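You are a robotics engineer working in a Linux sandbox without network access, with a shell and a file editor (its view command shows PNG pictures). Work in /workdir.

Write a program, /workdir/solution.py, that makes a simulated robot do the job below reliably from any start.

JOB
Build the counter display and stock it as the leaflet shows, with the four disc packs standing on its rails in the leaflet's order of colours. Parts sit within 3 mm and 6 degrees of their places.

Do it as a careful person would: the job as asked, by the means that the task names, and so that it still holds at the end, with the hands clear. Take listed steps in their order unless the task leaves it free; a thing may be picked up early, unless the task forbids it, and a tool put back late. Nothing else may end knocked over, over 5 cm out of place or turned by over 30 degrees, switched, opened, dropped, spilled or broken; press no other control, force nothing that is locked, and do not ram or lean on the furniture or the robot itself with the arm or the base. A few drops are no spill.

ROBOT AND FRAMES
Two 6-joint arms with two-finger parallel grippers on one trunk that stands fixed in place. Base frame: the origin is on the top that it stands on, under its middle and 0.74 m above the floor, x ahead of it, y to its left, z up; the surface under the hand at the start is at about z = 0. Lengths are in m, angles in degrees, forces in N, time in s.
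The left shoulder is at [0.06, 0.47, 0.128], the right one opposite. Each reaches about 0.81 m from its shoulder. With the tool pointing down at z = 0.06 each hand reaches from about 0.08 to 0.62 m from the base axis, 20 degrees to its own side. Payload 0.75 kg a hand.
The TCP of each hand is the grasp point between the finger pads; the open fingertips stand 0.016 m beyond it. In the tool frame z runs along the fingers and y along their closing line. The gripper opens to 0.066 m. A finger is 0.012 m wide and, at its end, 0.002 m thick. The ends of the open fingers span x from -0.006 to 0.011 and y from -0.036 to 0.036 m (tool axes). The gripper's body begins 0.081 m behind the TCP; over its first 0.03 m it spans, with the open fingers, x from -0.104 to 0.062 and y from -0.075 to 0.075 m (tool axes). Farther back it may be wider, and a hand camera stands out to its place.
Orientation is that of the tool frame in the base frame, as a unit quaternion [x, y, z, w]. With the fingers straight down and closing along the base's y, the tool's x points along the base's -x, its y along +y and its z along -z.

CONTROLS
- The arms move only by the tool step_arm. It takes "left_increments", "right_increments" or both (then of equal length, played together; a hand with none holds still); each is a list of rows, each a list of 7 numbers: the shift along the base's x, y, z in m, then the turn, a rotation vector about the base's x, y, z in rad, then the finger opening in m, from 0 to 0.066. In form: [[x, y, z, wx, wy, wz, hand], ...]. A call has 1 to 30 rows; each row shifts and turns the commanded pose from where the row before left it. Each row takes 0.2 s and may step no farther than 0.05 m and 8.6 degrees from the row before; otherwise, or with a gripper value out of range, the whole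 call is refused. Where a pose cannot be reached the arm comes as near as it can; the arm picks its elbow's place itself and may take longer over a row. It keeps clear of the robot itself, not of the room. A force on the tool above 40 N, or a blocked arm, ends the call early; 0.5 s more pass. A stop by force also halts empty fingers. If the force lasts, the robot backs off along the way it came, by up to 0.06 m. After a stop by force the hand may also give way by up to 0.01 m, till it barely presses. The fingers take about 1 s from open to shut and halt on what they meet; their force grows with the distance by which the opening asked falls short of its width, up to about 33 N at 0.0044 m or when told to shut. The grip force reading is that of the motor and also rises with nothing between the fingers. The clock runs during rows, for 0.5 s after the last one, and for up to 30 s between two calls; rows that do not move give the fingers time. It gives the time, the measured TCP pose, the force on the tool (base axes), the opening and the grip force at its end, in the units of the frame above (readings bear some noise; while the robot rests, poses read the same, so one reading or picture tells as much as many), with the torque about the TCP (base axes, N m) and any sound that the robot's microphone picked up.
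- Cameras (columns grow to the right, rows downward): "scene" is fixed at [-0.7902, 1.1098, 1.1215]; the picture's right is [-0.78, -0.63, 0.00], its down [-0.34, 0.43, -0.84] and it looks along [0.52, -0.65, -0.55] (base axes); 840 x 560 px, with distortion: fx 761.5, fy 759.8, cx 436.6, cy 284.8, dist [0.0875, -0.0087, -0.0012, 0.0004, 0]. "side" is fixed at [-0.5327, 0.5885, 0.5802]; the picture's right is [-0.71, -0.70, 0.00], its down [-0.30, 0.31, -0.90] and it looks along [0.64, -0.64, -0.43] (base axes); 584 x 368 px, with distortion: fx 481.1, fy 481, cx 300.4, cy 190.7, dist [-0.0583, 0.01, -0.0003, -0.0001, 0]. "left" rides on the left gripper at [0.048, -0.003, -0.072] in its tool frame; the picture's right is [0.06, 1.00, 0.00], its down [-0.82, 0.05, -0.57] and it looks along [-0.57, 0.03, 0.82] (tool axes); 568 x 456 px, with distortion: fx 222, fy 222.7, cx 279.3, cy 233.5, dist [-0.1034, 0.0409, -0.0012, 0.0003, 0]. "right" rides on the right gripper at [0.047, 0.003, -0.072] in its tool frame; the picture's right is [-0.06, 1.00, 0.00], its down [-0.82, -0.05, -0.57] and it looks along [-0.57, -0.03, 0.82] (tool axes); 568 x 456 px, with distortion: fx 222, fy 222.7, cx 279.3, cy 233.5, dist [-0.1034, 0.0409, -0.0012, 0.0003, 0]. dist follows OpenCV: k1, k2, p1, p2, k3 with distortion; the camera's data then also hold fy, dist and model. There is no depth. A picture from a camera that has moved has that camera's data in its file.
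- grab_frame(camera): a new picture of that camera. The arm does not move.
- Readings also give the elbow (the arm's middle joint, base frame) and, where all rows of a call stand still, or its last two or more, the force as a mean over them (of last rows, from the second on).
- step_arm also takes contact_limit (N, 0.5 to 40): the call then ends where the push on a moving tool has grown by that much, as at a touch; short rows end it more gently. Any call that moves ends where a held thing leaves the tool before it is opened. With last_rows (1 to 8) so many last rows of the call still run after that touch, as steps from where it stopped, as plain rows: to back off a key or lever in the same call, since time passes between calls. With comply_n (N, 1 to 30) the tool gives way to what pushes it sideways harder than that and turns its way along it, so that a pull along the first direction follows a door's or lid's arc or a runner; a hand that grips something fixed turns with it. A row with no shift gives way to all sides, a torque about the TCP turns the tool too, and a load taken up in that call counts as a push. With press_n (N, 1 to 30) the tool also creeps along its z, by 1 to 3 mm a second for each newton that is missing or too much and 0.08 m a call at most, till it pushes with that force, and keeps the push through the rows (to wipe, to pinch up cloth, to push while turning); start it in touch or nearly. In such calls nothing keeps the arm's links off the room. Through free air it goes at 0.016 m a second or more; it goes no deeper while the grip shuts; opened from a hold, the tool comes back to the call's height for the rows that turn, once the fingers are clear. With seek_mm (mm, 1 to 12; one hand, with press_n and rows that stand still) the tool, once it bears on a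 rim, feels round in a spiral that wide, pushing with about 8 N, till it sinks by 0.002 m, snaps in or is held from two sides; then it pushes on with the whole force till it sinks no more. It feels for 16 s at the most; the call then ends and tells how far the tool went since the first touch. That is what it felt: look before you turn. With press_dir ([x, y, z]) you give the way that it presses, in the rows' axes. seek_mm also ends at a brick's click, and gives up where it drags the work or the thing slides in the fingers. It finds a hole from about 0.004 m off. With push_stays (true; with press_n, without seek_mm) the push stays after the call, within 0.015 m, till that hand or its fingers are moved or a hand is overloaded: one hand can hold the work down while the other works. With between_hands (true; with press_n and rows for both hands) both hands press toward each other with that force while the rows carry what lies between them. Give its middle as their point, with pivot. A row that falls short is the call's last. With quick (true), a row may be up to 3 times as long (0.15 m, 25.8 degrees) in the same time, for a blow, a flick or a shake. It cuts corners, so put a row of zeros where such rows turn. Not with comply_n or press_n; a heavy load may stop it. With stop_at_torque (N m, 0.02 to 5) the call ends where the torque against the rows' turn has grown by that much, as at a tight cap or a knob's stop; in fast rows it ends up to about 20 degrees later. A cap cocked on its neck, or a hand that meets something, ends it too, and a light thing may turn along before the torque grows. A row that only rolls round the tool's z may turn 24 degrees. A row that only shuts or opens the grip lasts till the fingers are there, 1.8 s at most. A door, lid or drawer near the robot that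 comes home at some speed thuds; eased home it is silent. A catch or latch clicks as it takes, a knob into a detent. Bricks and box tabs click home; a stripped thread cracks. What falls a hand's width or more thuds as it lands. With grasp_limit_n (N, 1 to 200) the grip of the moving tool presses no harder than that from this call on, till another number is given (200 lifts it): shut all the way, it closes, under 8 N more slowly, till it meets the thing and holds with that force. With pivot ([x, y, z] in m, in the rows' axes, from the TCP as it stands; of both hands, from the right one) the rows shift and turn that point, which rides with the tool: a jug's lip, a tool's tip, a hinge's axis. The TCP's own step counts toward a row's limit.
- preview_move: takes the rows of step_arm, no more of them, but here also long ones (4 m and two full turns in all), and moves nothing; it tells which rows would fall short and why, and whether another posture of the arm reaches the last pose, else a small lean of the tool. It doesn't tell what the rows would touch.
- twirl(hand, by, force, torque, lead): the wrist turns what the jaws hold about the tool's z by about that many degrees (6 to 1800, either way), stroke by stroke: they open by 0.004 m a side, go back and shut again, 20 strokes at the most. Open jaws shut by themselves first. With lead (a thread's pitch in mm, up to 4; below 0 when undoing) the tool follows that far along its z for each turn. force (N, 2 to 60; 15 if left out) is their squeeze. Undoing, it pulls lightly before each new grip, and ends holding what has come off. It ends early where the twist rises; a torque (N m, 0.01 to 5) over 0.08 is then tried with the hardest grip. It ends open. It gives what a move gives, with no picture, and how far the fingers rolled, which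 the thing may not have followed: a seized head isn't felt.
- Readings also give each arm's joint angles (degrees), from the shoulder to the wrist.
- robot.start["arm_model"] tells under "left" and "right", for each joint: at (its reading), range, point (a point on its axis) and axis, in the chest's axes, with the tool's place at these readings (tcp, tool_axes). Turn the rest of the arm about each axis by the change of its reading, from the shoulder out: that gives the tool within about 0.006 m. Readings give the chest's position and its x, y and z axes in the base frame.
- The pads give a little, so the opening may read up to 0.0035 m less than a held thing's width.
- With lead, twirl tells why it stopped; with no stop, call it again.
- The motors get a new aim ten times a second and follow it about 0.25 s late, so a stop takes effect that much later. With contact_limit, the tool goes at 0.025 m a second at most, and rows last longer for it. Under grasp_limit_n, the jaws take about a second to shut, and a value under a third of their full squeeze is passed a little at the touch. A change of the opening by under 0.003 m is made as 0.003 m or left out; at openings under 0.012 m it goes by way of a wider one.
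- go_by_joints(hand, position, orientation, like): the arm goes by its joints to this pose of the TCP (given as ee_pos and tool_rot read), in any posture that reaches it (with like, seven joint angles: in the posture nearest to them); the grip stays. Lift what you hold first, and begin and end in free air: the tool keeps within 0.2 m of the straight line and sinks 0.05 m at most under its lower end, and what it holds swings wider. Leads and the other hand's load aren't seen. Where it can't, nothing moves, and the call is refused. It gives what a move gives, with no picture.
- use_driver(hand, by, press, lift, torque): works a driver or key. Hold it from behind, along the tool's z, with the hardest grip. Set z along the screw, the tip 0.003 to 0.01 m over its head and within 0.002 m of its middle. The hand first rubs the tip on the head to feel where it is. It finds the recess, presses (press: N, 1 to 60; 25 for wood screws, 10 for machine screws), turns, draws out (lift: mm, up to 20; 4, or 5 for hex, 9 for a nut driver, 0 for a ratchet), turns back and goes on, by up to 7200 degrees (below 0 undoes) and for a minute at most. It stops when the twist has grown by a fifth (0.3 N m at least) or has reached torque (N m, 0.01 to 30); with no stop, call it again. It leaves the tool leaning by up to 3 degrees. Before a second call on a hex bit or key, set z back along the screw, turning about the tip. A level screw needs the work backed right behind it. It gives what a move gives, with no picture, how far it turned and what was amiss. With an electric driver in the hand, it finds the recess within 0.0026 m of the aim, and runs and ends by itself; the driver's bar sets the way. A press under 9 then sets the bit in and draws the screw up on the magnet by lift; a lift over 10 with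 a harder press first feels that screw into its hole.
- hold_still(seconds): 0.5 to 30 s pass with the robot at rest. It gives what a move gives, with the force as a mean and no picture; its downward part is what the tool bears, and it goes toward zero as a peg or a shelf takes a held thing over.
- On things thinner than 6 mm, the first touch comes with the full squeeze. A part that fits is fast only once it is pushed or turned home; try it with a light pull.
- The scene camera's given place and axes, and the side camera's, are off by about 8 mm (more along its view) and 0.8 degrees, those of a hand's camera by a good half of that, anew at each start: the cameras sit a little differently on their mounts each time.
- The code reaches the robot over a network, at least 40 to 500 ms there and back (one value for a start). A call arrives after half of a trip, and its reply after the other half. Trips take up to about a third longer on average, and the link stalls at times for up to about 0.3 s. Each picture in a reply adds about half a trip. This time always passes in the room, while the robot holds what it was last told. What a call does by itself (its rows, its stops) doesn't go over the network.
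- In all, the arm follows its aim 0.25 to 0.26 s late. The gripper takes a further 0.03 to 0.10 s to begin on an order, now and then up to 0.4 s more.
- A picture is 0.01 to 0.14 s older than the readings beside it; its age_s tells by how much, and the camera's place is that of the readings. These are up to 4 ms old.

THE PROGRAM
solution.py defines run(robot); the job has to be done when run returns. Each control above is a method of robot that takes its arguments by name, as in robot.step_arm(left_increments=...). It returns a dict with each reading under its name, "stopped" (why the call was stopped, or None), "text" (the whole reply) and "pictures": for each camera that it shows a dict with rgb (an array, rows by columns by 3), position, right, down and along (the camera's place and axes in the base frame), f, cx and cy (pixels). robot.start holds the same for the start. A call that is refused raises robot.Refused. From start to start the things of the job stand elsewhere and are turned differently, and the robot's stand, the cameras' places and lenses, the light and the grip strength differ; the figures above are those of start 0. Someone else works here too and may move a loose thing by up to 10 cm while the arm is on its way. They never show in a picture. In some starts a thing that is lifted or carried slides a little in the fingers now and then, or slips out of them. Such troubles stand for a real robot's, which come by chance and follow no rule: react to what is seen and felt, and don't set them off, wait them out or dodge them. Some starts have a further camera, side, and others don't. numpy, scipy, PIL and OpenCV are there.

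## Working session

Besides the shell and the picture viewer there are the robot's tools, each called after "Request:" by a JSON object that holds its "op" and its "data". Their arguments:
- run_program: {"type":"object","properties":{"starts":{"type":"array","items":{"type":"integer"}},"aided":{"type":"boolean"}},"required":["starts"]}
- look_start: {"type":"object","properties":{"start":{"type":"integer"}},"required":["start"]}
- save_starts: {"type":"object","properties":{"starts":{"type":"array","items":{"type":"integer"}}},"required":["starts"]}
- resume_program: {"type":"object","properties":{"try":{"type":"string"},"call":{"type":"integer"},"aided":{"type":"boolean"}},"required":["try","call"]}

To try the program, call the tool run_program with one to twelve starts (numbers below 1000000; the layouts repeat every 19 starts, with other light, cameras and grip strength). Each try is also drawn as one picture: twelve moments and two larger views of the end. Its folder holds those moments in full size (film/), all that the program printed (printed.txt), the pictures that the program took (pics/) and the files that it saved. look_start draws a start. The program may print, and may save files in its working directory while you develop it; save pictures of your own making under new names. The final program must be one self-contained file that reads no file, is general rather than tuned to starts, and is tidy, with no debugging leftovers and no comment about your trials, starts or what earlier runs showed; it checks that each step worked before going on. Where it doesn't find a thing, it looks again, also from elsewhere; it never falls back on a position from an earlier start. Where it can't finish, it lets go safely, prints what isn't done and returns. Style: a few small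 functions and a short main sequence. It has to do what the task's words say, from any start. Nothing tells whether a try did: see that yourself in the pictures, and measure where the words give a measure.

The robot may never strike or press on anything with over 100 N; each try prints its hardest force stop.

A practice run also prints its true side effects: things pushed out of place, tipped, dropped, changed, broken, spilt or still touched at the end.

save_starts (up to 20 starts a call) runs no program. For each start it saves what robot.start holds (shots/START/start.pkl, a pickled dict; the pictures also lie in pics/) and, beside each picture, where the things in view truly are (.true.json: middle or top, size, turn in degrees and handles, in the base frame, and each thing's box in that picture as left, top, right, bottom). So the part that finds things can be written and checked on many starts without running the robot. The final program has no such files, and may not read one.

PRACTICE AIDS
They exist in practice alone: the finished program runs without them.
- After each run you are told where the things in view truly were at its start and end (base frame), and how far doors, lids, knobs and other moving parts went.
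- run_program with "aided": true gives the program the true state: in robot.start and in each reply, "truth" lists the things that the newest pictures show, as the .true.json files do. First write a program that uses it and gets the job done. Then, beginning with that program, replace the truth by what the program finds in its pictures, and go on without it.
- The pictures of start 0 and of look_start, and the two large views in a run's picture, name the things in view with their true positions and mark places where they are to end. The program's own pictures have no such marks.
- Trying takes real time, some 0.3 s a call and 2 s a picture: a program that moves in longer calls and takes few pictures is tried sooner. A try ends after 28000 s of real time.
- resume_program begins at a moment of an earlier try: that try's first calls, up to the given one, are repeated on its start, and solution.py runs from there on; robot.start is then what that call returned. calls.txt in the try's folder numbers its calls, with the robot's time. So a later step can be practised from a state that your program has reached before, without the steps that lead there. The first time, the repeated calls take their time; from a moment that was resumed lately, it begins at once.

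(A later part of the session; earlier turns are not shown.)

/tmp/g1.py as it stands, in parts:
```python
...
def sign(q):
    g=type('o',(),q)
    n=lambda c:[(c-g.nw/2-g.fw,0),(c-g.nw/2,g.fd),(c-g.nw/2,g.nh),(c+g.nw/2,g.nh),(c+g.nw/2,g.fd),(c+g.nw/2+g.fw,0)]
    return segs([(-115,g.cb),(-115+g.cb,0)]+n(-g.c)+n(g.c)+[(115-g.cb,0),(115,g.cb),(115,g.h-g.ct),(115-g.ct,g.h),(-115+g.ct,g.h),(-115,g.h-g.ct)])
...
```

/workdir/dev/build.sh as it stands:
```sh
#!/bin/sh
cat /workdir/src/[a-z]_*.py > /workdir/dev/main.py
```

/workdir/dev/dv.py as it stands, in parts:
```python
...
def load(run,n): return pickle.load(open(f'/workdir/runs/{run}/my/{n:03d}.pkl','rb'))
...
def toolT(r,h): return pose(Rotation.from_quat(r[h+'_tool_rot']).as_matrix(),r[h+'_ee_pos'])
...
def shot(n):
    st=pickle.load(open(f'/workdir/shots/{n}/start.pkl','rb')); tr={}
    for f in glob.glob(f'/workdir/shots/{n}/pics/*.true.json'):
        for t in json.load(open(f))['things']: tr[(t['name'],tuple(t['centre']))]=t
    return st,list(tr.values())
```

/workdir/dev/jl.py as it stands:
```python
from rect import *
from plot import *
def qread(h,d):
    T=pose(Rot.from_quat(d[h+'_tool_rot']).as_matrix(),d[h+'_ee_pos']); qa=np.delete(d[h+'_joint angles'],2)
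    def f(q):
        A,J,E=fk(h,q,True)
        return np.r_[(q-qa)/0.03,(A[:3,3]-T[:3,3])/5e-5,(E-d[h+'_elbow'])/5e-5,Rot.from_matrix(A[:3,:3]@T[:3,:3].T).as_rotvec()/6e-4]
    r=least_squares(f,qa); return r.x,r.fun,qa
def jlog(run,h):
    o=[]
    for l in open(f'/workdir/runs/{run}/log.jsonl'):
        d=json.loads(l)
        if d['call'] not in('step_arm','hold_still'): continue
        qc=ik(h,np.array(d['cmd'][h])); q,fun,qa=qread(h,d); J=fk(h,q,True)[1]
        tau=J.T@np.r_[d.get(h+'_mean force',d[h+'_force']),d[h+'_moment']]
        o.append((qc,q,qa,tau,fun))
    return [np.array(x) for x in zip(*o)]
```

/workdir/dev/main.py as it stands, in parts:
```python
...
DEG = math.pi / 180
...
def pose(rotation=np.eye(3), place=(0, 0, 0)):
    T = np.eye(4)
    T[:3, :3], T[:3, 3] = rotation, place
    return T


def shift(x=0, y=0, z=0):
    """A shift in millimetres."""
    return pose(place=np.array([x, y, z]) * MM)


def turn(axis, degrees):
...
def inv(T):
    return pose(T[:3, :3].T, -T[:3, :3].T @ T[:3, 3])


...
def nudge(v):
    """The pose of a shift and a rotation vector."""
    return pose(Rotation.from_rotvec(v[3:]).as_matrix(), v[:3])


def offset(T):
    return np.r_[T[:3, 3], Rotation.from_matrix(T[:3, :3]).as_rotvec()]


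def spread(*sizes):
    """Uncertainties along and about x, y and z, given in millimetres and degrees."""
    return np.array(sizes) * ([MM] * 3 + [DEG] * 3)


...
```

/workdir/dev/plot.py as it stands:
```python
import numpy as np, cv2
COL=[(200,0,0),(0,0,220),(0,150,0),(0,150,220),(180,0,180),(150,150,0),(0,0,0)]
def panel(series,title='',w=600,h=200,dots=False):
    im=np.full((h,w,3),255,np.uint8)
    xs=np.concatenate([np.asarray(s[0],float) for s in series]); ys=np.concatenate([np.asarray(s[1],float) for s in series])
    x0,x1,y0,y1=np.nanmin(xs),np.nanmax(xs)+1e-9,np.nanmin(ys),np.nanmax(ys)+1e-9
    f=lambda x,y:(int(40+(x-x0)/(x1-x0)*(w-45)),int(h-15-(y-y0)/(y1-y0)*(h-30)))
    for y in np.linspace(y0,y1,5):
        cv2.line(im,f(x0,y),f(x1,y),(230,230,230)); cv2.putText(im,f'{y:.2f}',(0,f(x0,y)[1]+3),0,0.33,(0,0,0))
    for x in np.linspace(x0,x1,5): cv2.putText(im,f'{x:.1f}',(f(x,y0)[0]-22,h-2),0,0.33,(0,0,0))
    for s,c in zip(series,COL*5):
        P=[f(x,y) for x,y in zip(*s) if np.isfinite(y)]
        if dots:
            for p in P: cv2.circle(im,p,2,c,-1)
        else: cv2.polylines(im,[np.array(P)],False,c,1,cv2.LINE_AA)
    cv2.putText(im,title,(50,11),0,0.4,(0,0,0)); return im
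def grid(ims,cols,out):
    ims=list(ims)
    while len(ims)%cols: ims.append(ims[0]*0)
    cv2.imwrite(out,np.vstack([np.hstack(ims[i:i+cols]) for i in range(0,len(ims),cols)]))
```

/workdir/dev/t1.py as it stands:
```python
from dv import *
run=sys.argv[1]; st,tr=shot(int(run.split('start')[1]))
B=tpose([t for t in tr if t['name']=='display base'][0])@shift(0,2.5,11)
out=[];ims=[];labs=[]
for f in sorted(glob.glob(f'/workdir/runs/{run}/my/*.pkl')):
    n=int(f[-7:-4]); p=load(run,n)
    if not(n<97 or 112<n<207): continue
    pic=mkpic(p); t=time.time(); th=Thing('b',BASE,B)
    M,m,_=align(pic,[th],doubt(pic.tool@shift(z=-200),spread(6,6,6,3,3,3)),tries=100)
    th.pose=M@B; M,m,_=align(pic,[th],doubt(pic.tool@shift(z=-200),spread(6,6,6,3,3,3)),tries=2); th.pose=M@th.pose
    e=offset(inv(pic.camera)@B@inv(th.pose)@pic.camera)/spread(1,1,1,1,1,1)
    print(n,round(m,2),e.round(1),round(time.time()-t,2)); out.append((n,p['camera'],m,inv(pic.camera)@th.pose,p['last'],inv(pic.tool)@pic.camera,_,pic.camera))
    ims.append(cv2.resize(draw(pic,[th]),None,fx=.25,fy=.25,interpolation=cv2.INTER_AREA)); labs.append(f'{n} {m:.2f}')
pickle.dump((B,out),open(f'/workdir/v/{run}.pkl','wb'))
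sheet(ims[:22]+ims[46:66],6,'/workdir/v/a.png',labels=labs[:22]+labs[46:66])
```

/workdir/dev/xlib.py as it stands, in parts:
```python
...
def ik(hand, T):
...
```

View /workdir/v/a.png

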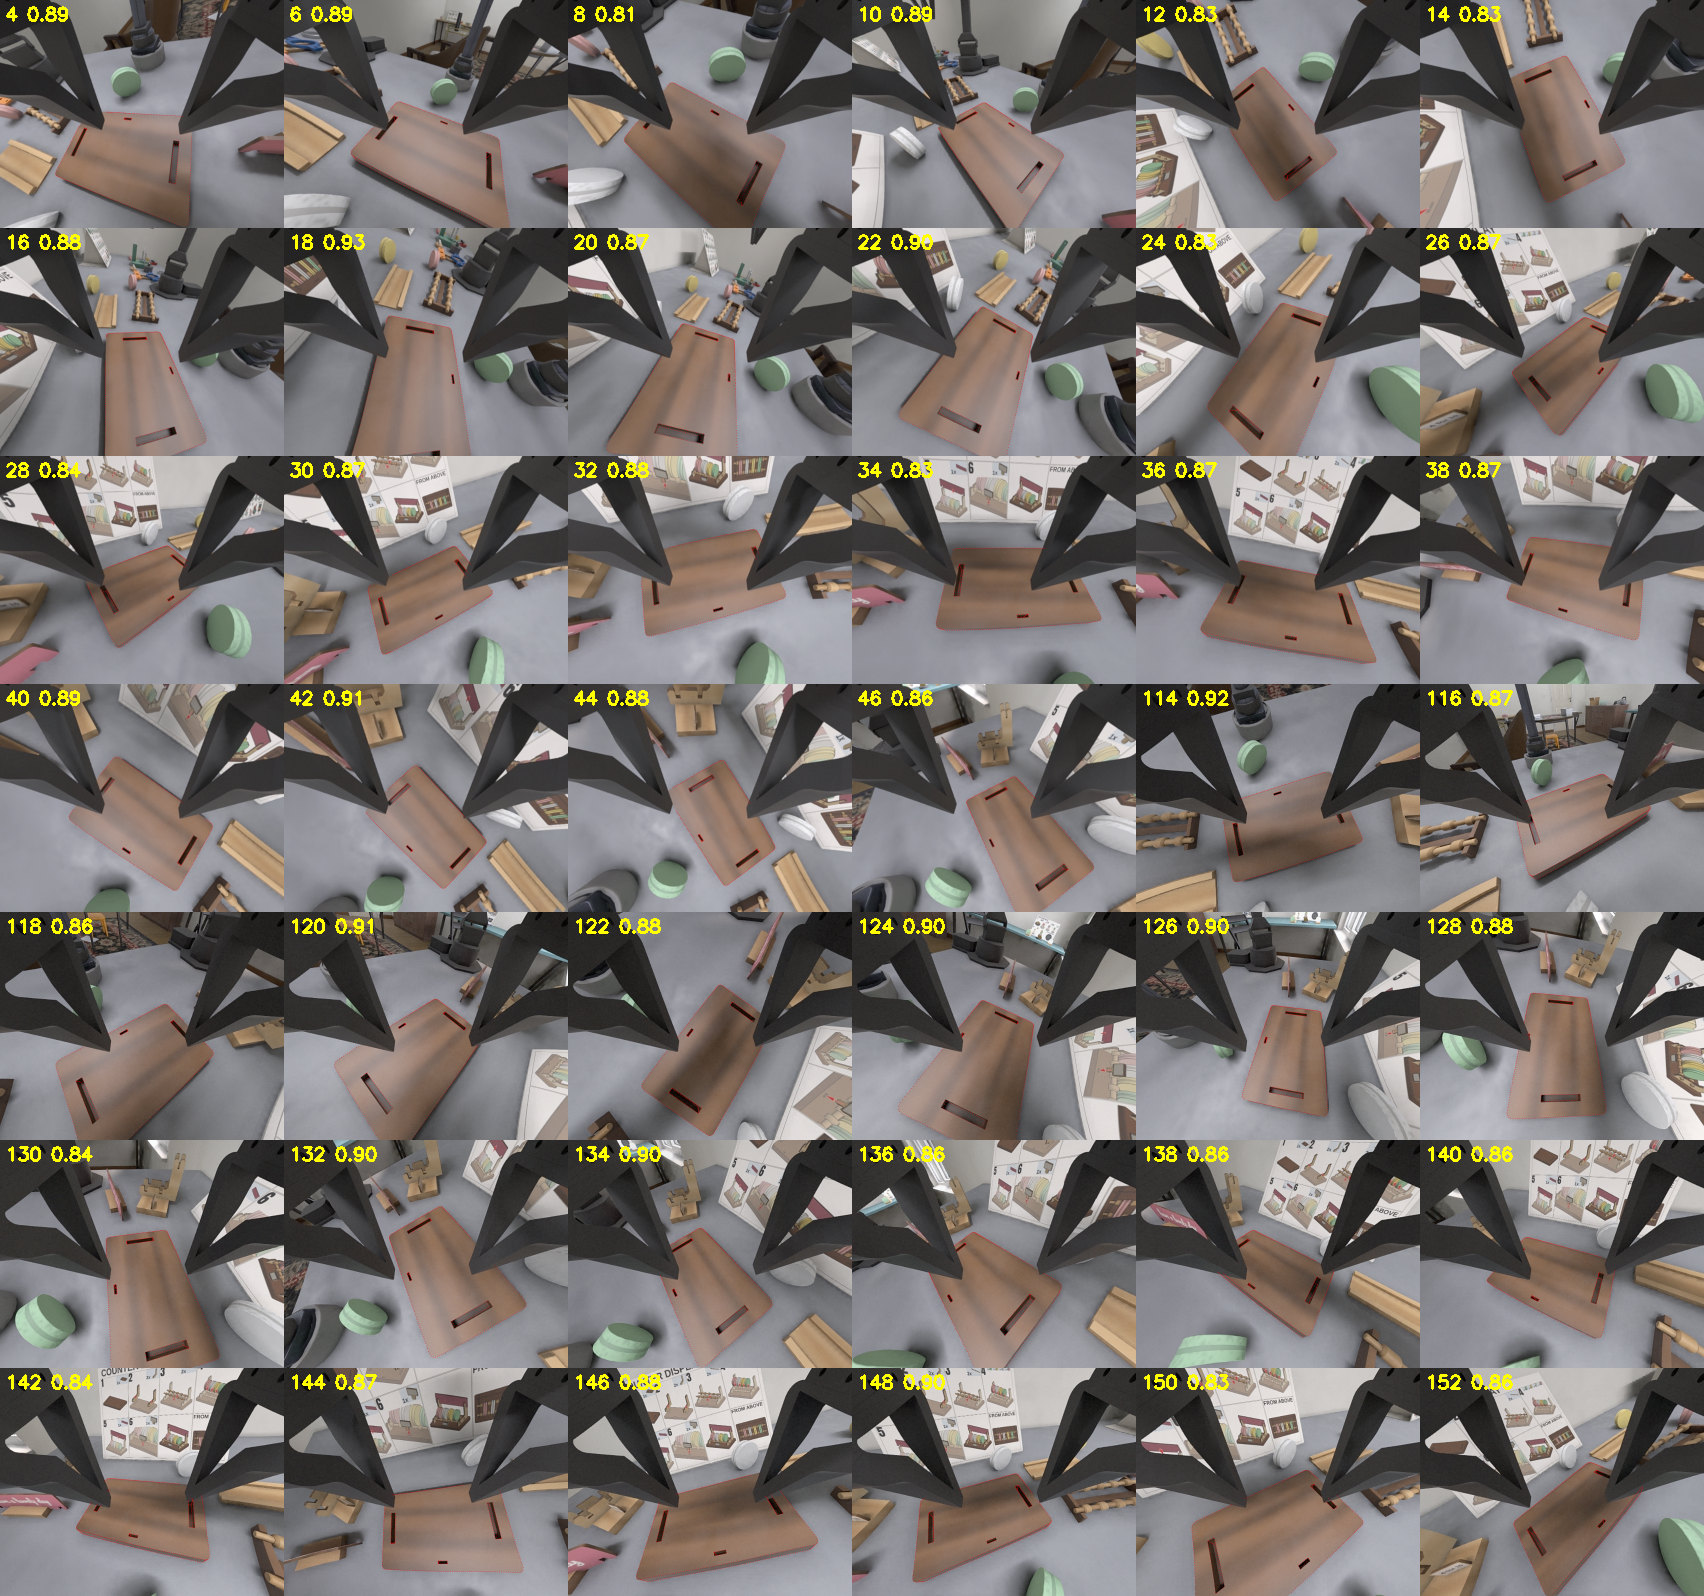

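```bash
cd /workdir/dev; python3 t1.py 009_start26 | awk '{print $2}' | sort | head -3; cat > t2.py <<'EOF'
from dv import *
from plot import panel,grid
ims=[]
for run in ('009_start3','009_start26'):
  B,out=pickle.load(open(f'/workdir/v/{run}.pkl','rb'))
  for h in ('left','right'):
    o=[x for x in out if x[1]==h]; M0=o[0][5]
    qs=[xlib.ik(h,toolT(x[4],h)) for x in o]
    def dq(v): 
        M=M0@nudge(v[:6]*spread(1,1,1,1,1,1))
        return np.array([(xlib.ik(h,B@inv(x[3])@inv(M))-q+180)%360-180 for x,q in zip(o,qs)])
    r=least_squares(lambda v:np.r_[((dq(v)-v[6:])[:23]*[2,2,2,1,1,1]).ravel(),v[:6]/[5,5,8,.5,.5,.5]*.5],np.zeros(12))
    D=dq(r.x); print(run,h,'mount',r.x[:6].round(2),'off',r.x[6:].round(2),'sd',D[:23].std(0).round(2))
    qs=np.array(qs)
    for j in range(6):
        ims.append(panel([(qs[:23,j],D[:23,j]),(qs[23:,j],D[23:,j])],f'{run} {h} j{j}',w=300,h=200,dots=True))
    for j in range(6):
        ims.append(panel([(np.arange(len(D)),D[:,j])],f'seq j{j}',w=300,h=200))
grid(ims,6,'/workdir/v/a.png')
EOF
python3 t2.py
```

```text
0.79
0.81
0.82
009_start3 left mount [-1.7   0.9  -0.18  0.26 -0.14 -0.08] off [-1.63 -0.03  0.13  3.08  1.27  0.54] sd [0.18 0.24 0.43 0.22 0.38 0.24]
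009_start3 right mount [ 3.8   3.38 -1.94 -0.51  0.22  0.12] off [ 0.59  0.78 -0.51 -2.16  0.55 -0.71] sd [0.13 0.16 0.22 0.16 0.2  0.16]
009_start26 left mount [ 0.81  3.64  8.14 -0.11 -0.46 -0.33] off [-1.44 -0.94  0.76  3.47  0.24  0.15] sd [0.24 0.18 0.29 0.15 0.24 0.2 ]
009_start26 right mount [ 5.53  5.95 -5.87  0.25 -0.29 -0.26] off [ 2.32  0.62 -0.09 -4.15 -3.05  0.88] sd [0.13 0.39 0.6  0.23 0.49 0.24]
```

View /workdir/v/a.png

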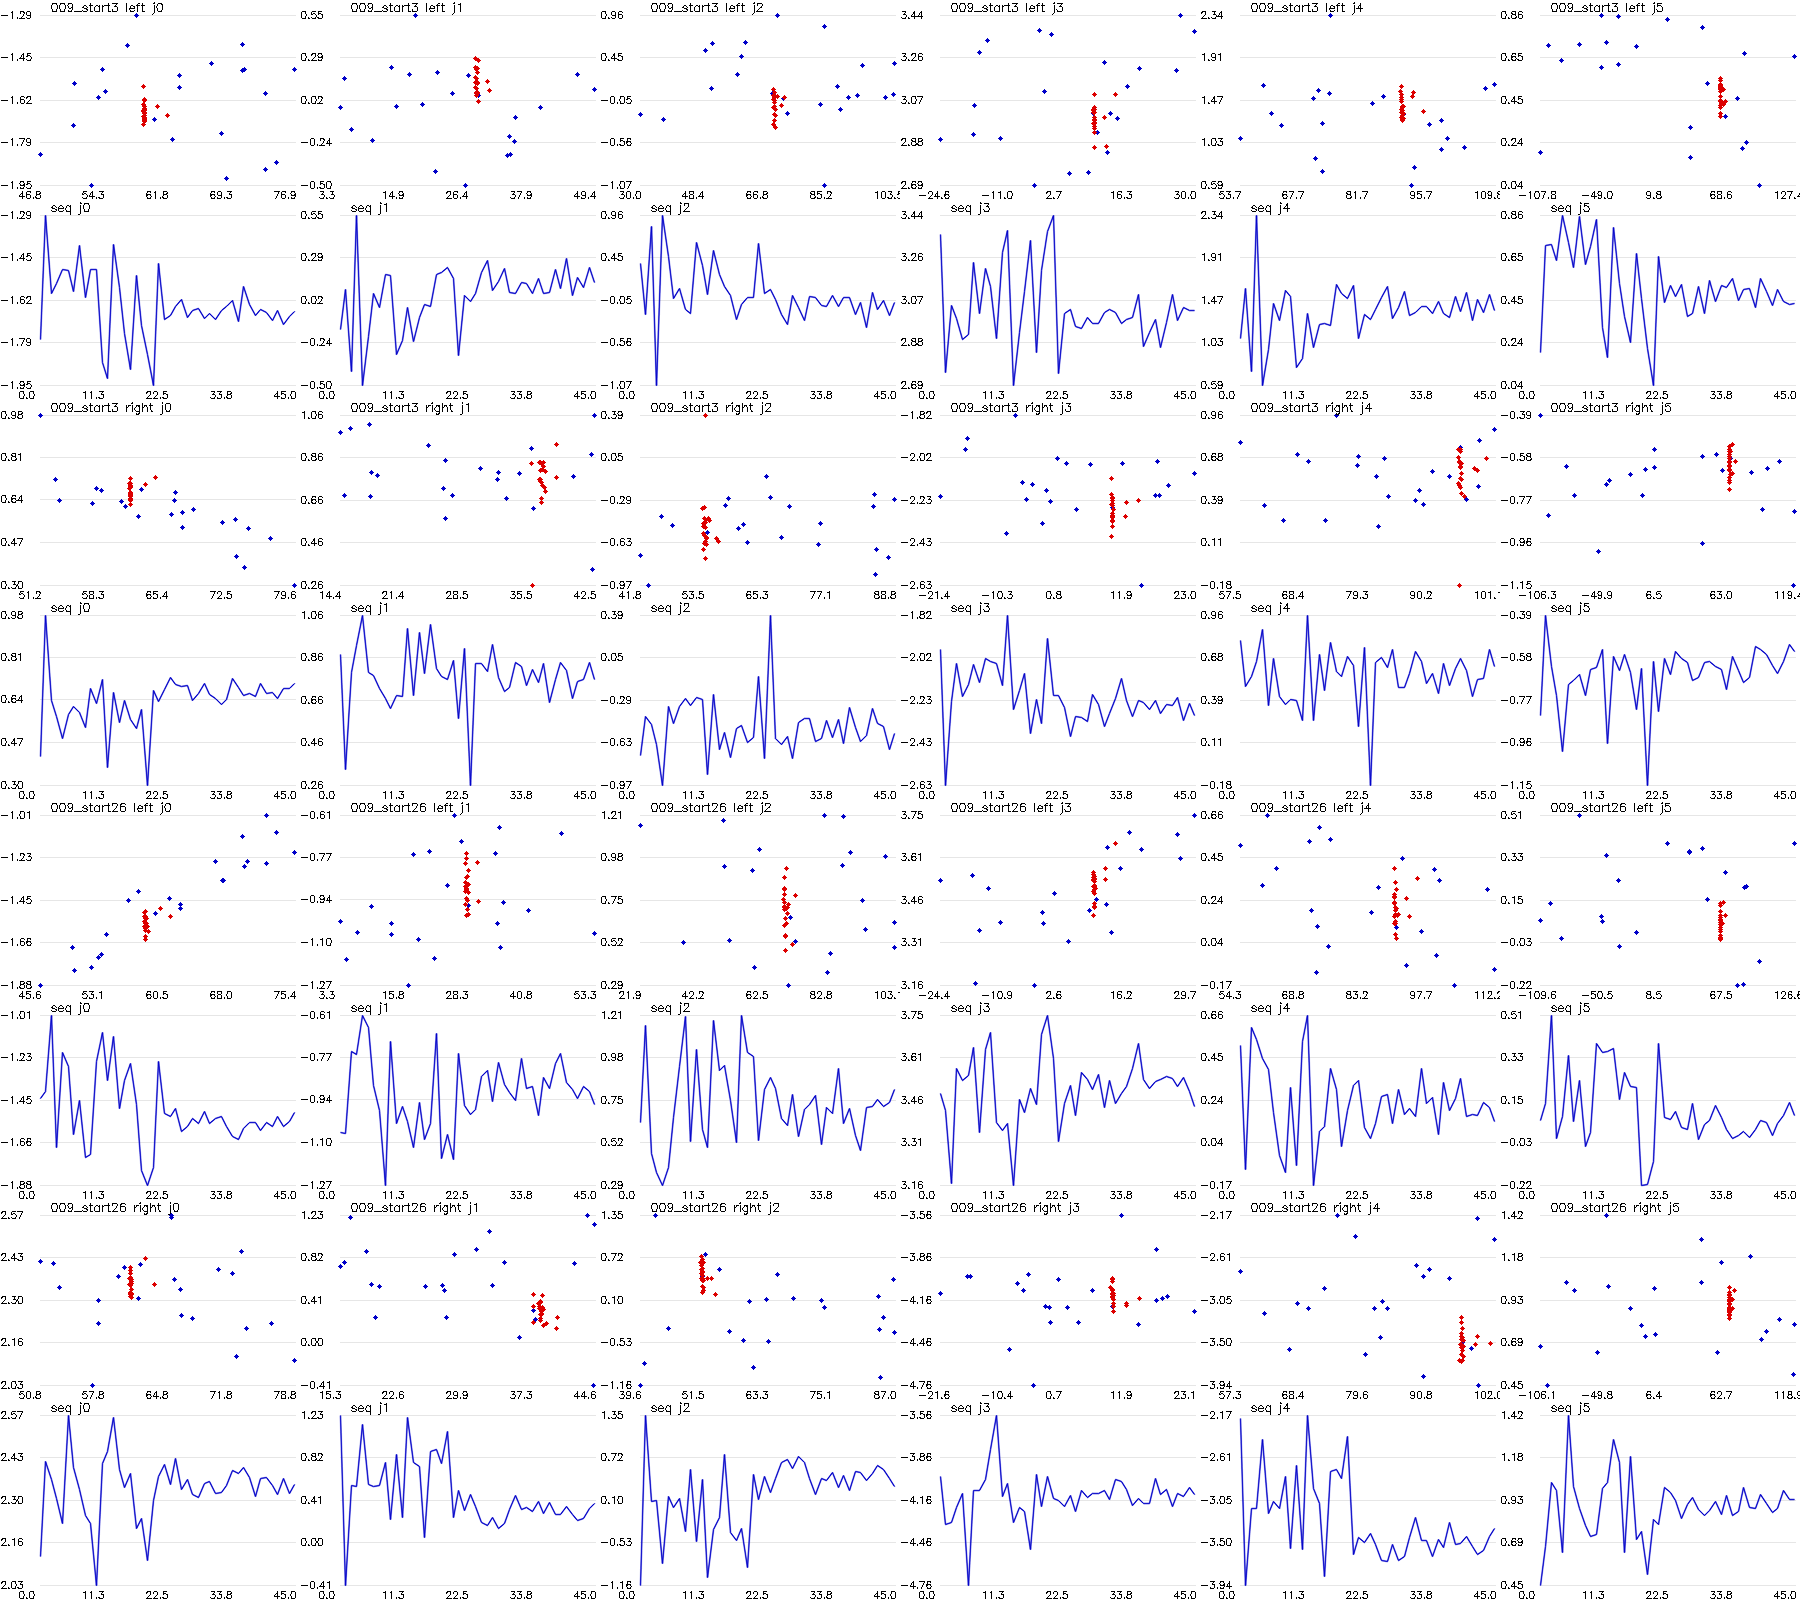

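```bash
cd /workdir/dev; cat > t3.py <<'EOF'
from dv import *
import itertools
S6=spread(1,1,1,1,1,1)
def chain(h,q,e):
    sg=1 if h=='left' else -1
    N=lambda i: nudge(e[6*i:6*i+6]*S6)
    T=pose(place=(0.06,0.47*sg,0.128))@N(0)@turn('z',-sg*q[0])@N(1)@turn('y',q[1]+11.31)@shift(z=305.94)@N(2)@turn('y',q[2]-11.31)@shift(z=300)@N(3)@turn('z',-sg*q[3])@N(4)@turn('y',q[4])@N(5)@turn('z',-sg*q[5])@shift(z=200)
    return T
for run in ('009_start3','009_start26'):
  B,out=pickle.load(open(f'/workdir/v/{run}.pkl','rb'))
  for h in ('left','right'):
    o=[x for x in out if x[1]==h][:23]; M0=o[0][5]
    qs=np.array([xlib.ik(h,toolT(x[4],h)) for x in o]); qm=qs.mean(0)
    def res(v):
        M=M0@nudge(v[:6]*S6); R=[]
        for x,q in zip(o,qs):
            d=v[6:12]+v[12:18]*(q-qm)/30+v[18:24]*np.sin(2*q*DEG)+v[24:30]*np.cos(2*q*DEG)
            C=chain(h,q+d,v[30:])@M
            R.append(offset(inv(C@shift(z=120))@B@inv(x[3])@shift(z=120))/S6)
        return np.array(R)
    base=np.r_[[5,5,8,.5,.5,.5],[3]*6,np.full(54,1e-4)]
    def mk(**k):
        s=base.copy()
        for a,val in k.values(): s[a]=val
        return s
    models={'off':mk(),'gain':mk(a=(slice(12,18),0.5)),'stand':mk(a=(slice(30,36),[3,3,3,.5,.5,.5])),'len':mk(a=([44,50,62],2)),
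      'geo':mk(a=(slice(30,66),[1.5,1.5,1.5,.3,.3,.3]*6)),'harm':mk(a=(slice(12,30),0.4)),'all':mk(a=(slice(30,66),[1.5,1.5,1.5,.3,.3,.3]*6),b=(slice(12,30),0.4))}
    for name,s in models.items():
        free=np.where(s>1e-3)[0]
        def full(u): v=np.zeros(66); v[free]=u; return v
        r=least_squares(lambda u:np.r_[(res(full(u))/[.7,.7,.7,.15,.15,.15]).ravel(),u/s[free]],np.zeros(len(free)),loss='soft_l1')
        print(run,h,name,np.sqrt((res(full(r.x))**2).mean(0)).round(2),r.x[:3].round(1),r.x[12:].round(1) if len(free)<32 else '')
EOF
python3 t3.py
```

```text
009_start3 left off [0.59 0.47 0.34 0.18 0.19 0.12] [-2.   1.   1.1] []
009_start3 left gain [0.59 0.46 0.34 0.18 0.18 0.12] [-2.   0.9  1.2] [ 0.1 -0.  -0.   0.1 -0.   0. ]
009_start3 left stand [0.34 0.28 0.25 0.1  0.12 0.05] [-2.1  1.1  0.9] [ 6.2  3.4 -0.1 -0.2 -0.2  0. ]
009_start3 left len [0.6  0.46 0.34 0.18 0.19 0.12] [-2.  1.  1.] [-0.  -0.2 -0. ]
009_start3 left geo [0.38 0.3  0.23 0.08 0.11 0.06] [-2.1  0.9  1.1] 
009_start3 left harm [0.59 0.46 0.34 0.17 0.18 0.11] [-2.   1.   1.1] [ 0.   0.  -0.1  0.1  0.   0.   0.1  0.  -0.   0.   0.1 -0.  -0.1  0.1 -0.  -0.1 -0.   0.1]
009_start3 left all [0.39 0.3  0.23 0.08 0.1  0.04] [-2.1  0.6  1.5] 
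009_start3 right off [0.44 0.73 0.34 0.19 0.09 0.1 ] [ 4.   2.6 -0.5] []
009_start3 right gain [0.24 0.55 0.33 0.2  0.1  0.09] [ 4.   3.4 -1.8] [-0.2 -0.1 -0.   0.1 -0.  -0. ]
009_start3 right stand [0.16 0.5  0.28 0.18 0.07 0.07] [3.9 2.3 0.1] [-0.3  2.3  0.5 -0.1 -0.1  0. ]
009_start3 right len [0.19 0.57 0.28 0.19 0.09 0.08] [4.  1.7 0.9] [ 1.3  1.1 -0.1]
009_start3 right geo [0.16 0.52 0.26 0.18 0.07 0.07] [3.9 2.  0.6] 
009_start3 right harm [0.24 0.56 0.31 0.2  0.09 0.08] [ 4.   3.3 -1.7] [-0.1 -0.1 -0.   0.  -0.  -0.   0.2 -0.  -0.   0.  -0.   0.1 -0.   0.1 -0.  -0.1 -0.   0. ]
009_start3 right all [0.15 0.49 0.26 0.18 0.07 0.06] [3.9 2.2 0.2] 
009_start26 left off [0.6  0.63 0.57 0.17 0.11 0.07] [1.1 5.6 5.1] []
009_start26 left gain [0.27 0.36 0.35 0.15 0.11 0.08] [1.1 4.1 8.1] [ 0.5  0.2  0.   0.  -0.1  0. ]
009_start26 left stand [0.2  0.23 0.26 0.12 0.09 0.06] [1.2 6.  4.7] [-1.4  2.6  0.  -0.4 -0.4  0. ]
009_start26 left len [0.23 0.29 0.3  0.16 0.11 0.07] [1.2 6.6 3.6] [-1.7 -1.7 -0.2]
009_start26 left geo [0.2  0.21 0.23 0.12 0.08 0.06] [1.2 6.2 4.3] 
009_start26 left harm [0.26 0.33 0.34 0.14 0.1  0.08] [1.1 4.1 8. ] [ 0.3  0.1 -0.   0.  -0.1  0.  -0.1  0.2  0.   0.   0.1 -0.  -0.2 -0.   0.  -0.1  0.1  0.1]
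009_start26 left all [0.21 0.22 0.24 0.11 0.08 0.05] [1.2 6.1 4.6] 
009_start26 right off [0.56 0.59 0.49 0.23 0.21 0.17] [ 6.1  5.4 -5.1] []
009_start26 right gain [0.56 0.56 0.49 0.23 0.22 0.17] [ 6.1  5.6 -5.3] [-0.  -0.  -0.   0.1 -0.  -0. ]
009_start26 right stand [0.37 0.43 0.21 0.14 0.09 0.12] [ 5.6  5.6 -4.9] [-6.5  3.1 -0.1 -0.2 -0.3  0. ]
009_start26 right len [0.56 0.57 0.5  0.23 0.21 0.17] [ 6.1  5.  -4.5] [ 0.   0.3 -0.5]
009_start26 right geo [0.34 0.45 0.2  0.14 0.09 0.12] [ 5.6  5.3 -4.4] 
009_start26 right harm [0.55 0.56 0.47 0.23 0.21 0.18] [ 6.1  5.6 -5.5] [-0.  -0.  -0.1  0.  -0.  -0.   0.2 -0.  -0.1  0.1 -0.   0.  -0.2  0.   0.1 -0.1  0.2  0. ]
009_start26 right all [0.34 0.42 0.2  0.14 0.09 0.12] [ 5.6  5.8 -5.3] 
```

```bash
cd /workdir/dev; python3 -c "
from dv import *
p=load('009_start3',8); print({k:v for k,v in p.items() if k not in('rgb','last')}); print({k:v for k,v in p['last'].items() if k not in('truth','arm_model')})
st,tr=shot(3); print(st.keys()); 
for t in tr: print(t['name'],t['centre'],t['size'],t['yaw'],t['tilt'])
"
```

```text
{'position': array([0.2652, 0.0628, 0.2036]), 'right': array([ 0.5303, -0.8322,  0.1619]), 'down': array([-0.8202, -0.4553,  0.3464]), 'along': array([-0.2145, -0.3165, -0.924 ]), 'f': 222.0, 'cx': 279.3, 'cy': 233.5, 'fy': 222.7, 'dist': array([-0.1034,  0.0409, -0.0012,  0.0003,  0.    ]), 'model': 'radial', 'age_s': 0.053, 'camera': 'left'}
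{'stopped': None, 'text': "clock: 21.6\nleft_ee_pos: [0.2481, 0.0363, 0.1243]\nleft_tool_rot: [0.955, 0.258, 0.144, 0.038]\nleft_force: [2.5, -8.1, 0.1]\nleft_mean force: [2.88, -7.95, 0.51]\nleft_moment: [0.11, 0.04, -0.03]\nleft_opening: 0.0659\nleft_grip_force: 0.1\nleft_joint angles: [73.4, 20.7, 0.0, 83.3, -17.4, 71.9, -71.5]\nleft_elbow: [0.1059, 0.315, 0.3879]\nright_ee_pos: [0.2504, -0.2991, 0.2531]\nright_tool_rot: [-0.002, 1.0, 0.004, -0.001]\nright_force: [1.1, 2.3, 0.9]\nright_mean force: [1.19, 2.02, 0.77]\nright_moment: [-0.03, -0.05, -0.07]\nright_opening: 0.0659\nright_grip_force: 0.0\nright_joint angles: [41.7, -19.5, 0.0, 105.2, 0.4, 94.1, 41.4]\nright_elbow: [0.0271, -0.4991, 0.4311]\nleft joints allow a turn about the tool's z of: [100.0, -240.0]\nchest position: [-0.0, -0.0, 0.1278]\nchest axes: [[1.0, 0.0, 0.0], [0.0, 1.0, 0.0], [0.0, 0.0, 1.0]]", 'clock': 21.6, 'left_ee_pos': [0.2481, 0.0363, 0.1243], 'left_tool_rot': [0.955, 0.258, 0.144, 0.038], 'left_force': [2.5, -8.1, 0.1], 'left_mean force': [2.88, -7.95, 0.51], 'left_moment': [0.11, 0.04, -0.03], 'left_opening': 0.0659, 'left_grip_force': 0.1, 'left_joint angles': [73.4, 20.7, 0.0, 83.3, -17.4, 71.9, -71.5], 'left_elbow': [0.1059, 0.315, 0.3879], 'right_ee_pos': [0.2504, -0.2991, 0.2531], 'right_tool_rot': [-0.002, 1.0, 0.004, -0.001], 'right_force': [1.1, 2.3, 0.9], 'right_mean force': [1.19, 2.02, 0.77], 'right_moment': [-0.03, -0.05, -0.07], 'right_opening': 0.0659, 'right_grip_force': 0.0, 'right_joint angles': [41.7, -19.5, 0.0, 105.2, 0.4, 94.1, 41.4], 'right_elbow': [0.0271, -0.4991, 0.4311], "left joints allow a turn about the tool's z of": [100.0, -240.0], 'chest position': [-0.0, -0.0, 0.1278], 'chest axes': [[1.0, 0.0, 0.0], [0.0, 1.0, 0.0], [0.0, 0.0, 1.0]]}
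dict_keys(['stopped', 'text', 'clock', 'left_ee_pos', 'left_tool_rot', 'left_force', 'left_moment', 'left_opening', 'left_grip_force', 'left_joint angles', 'left_elbow', 'right_ee_pos', 'right_tool_rot', 'right_force', 'right_moment', 'right_opening', 'right_grip_force', 'right_joint angles', 'right_elbow', 'chest position', 'chest axes', 'pictures', 'arm_model'])
display base [0.279, 0.02, 0.011] [0.24, 0.145, 0.022] -87.0 0
display side [0.377, 0.349, 0.069] [0.009, 0.12, 0.127] -112.0 0
display side [0.357, 0.299, 0.069] [0.009, 0.12, 0.127] -112.0 0
price tag [0.332, 0.252, 0.025] [0.044, 0.004, 0.041] -112.0 0
header sign [0.218, 0.317, 0.035] [0.23, 0.004, 0.06] -79.0 0
beaded rail [0.202, -0.274, 0.019] [0.22, 0.018, 0.018] -99.0 11
beaded rail [0.253, -0.282, 0.019] [0.22, 0.018, 0.018] -99.0 11
disc pack [0.265, -0.454, 0.035] [0.02, 0.07, 0.07] 14.0 0
disc pack [0.419, -0.071, 0.035] [0.02, 0.07, 0.07] -156.0 0
disc pack [0.435, -0.38, 0.035] [0.02, 0.07, 0.07] -19.0 0
disc pack [0.132, -0.017, 0.035] [0.02, 0.07, 0.07] -140.0 0
pack rest [0.37, -0.245, 0.007] [0.21, 0.068, 0.013] -90.0 0
leaflet [0.566, 0.034, 0.133] [0.42, 0.193, 0.265] -87.0 0
rail rest [0.227, -0.278, 0.011] [0.208, 0.09, 0.022] -99.0 0
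parts rack [0.352, 0.3, 0.01] [0.15, 0.09, 0.02] -112.0 0
sign rest [0.218, 0.317, 0.008] [0.12, 0.05, 0.016] -79.0 0
```

```bash
cd /workdir/dev; cat ../runs/008_start3/solution.py; python3 -c "
from jl import *
ims=[]
for run,h,sl in (('009_start3','left',slice(1,50)),('009_start26','left',slice(1,50)),('009_start26','right',slice(57,106))):
    qc,q,qa,tau,fun=jlog(run,h); qc,q,tau=qc[sl],q[sl],tau[sl]
    s=np.sign(np.diff(qc,axis=0,prepend=qc[:1]).round(2)); n=np.arange(len(q))
    for j in range(6):
        e=qc[:,j]-q[:,j]
        ims.append(panel([(n[s[:,j]>0],e[s[:,j]>0]),(n[s[:,j]<0],e[s[:,j]<0]),(n[s[:,j]==0],e[s[:,j]==0])],f'{run} {h} j{j} cmd-read',w=300,h=220,dots=True))
    for j in range(6):
        ims.append(panel([(tau[:,j],qc[:,j]-q[:,j])],f'vs tau',w=300,h=160,dots=True))
cv2.imwrite('../v/a.png',np.vstack([np.hstack(ims[i:i+6]) for i in range(0,len(ims),6)]))
"
```

```text
import sys; sys.path.insert(0,'/workdir/dev')
from xlib import *
def run(robot):
    b=Bot(robot)
    b.move('right',tool([0.25,-0.3,0.25],0))
    for h,T in (('left',tool([0.3,0.08,0.15],0,-15)),):
        b.move(h,T,tail=4); q=ik(h,T); print(fk(h,q)-T)
        for j,st in enumerate((0.08,0.15,0.2,0.15,0.15,0.12)):
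            for s in [1]*12+[-1]*24+[1]*12:
                q[j]+=s*st; b.move(h,fk(h,q),tail=2)
            b.pic(h)
        for k in range(5): b.call('hold_still',seconds=5)
```

View /workdir/v/a.png

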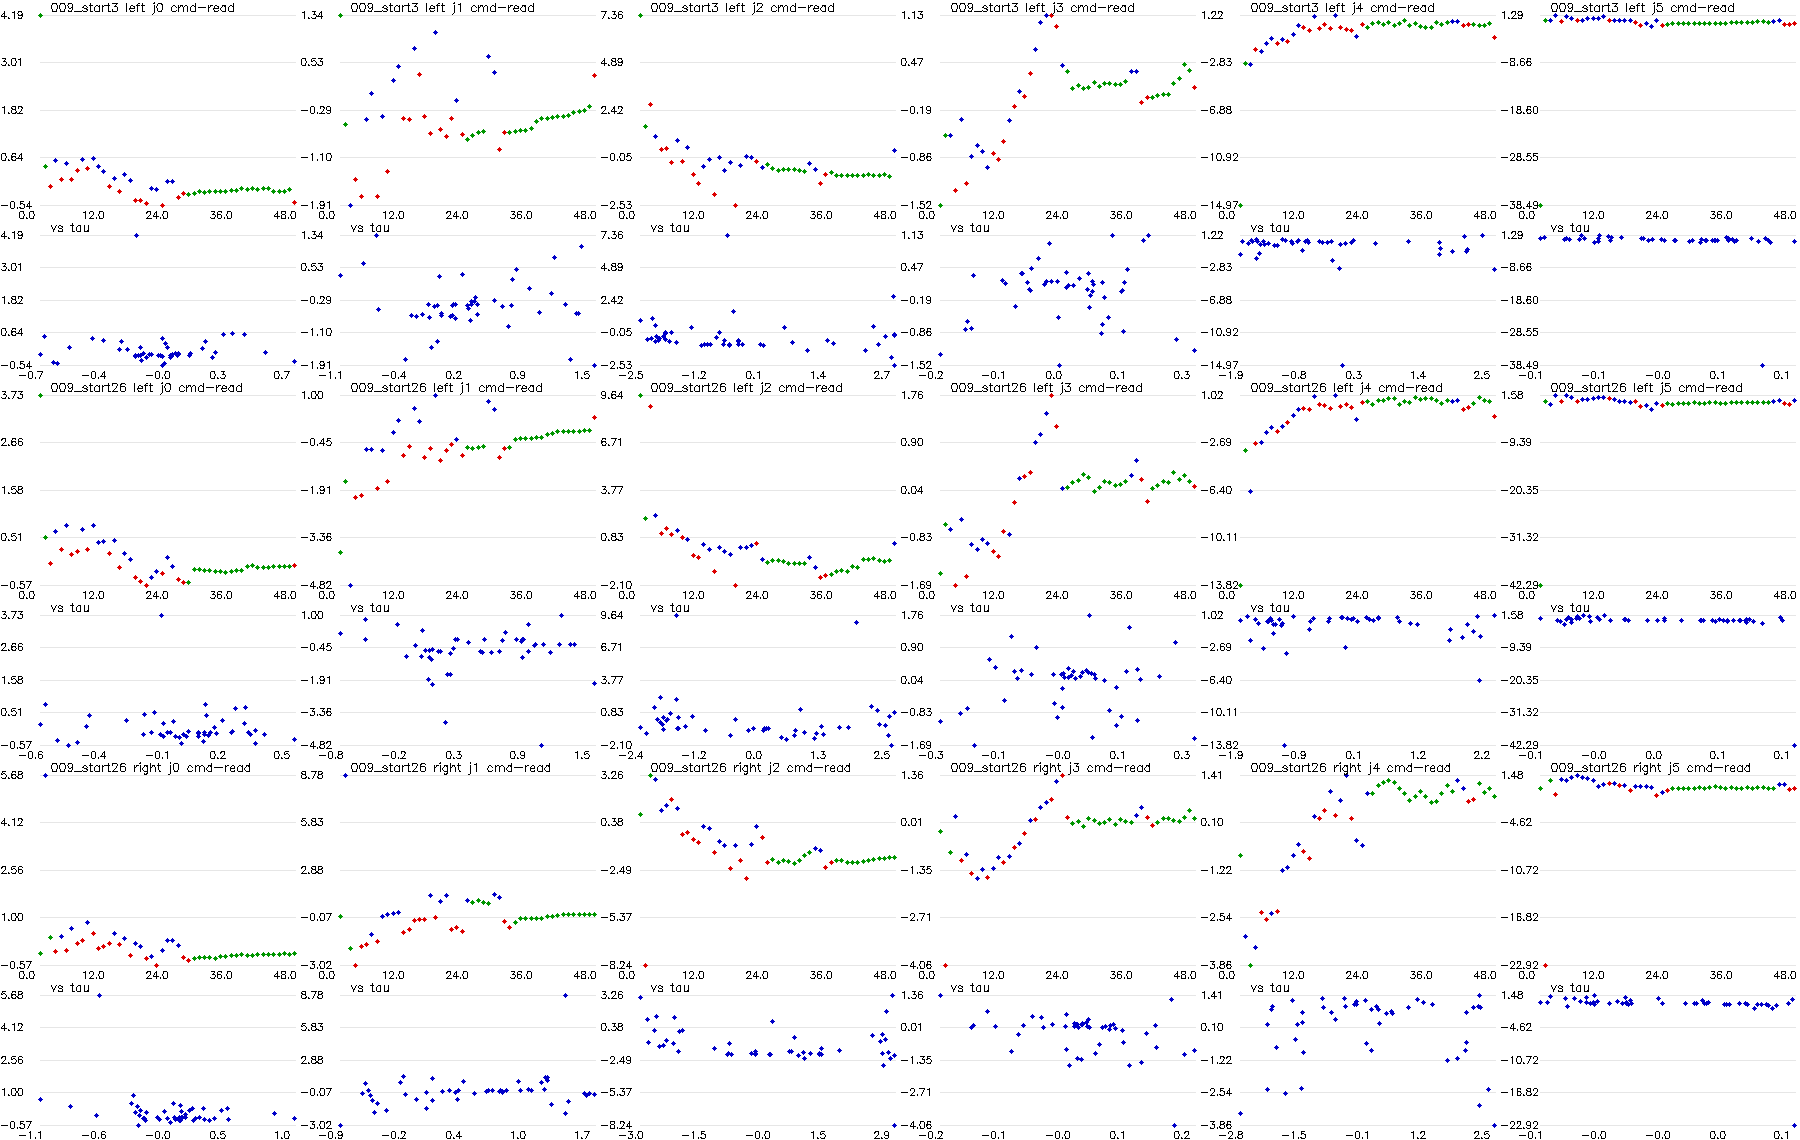

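```bash
cd /workdir/dev; python3 -c "
from jl import *
ims=[]
qc,q,qa,tau,fun=jlog('008_start3','left'); qc,q,tau=qc[2:],q[2:],tau[2:]; n=np.arange(len(q))
for j in range(6):
    ims.append(panel([(n,qc[:,j]-q[:,j]),(n,(qc[:,j]-qc[0,j])/3)],f'j{j} cmd-read',w=1100,h=220))
    ims.append(panel([(n,tau[:,j])],f'tau',w=700,h=220))
grid(ims,2,'../v/a.png')
"
```

```text
(no output)
```

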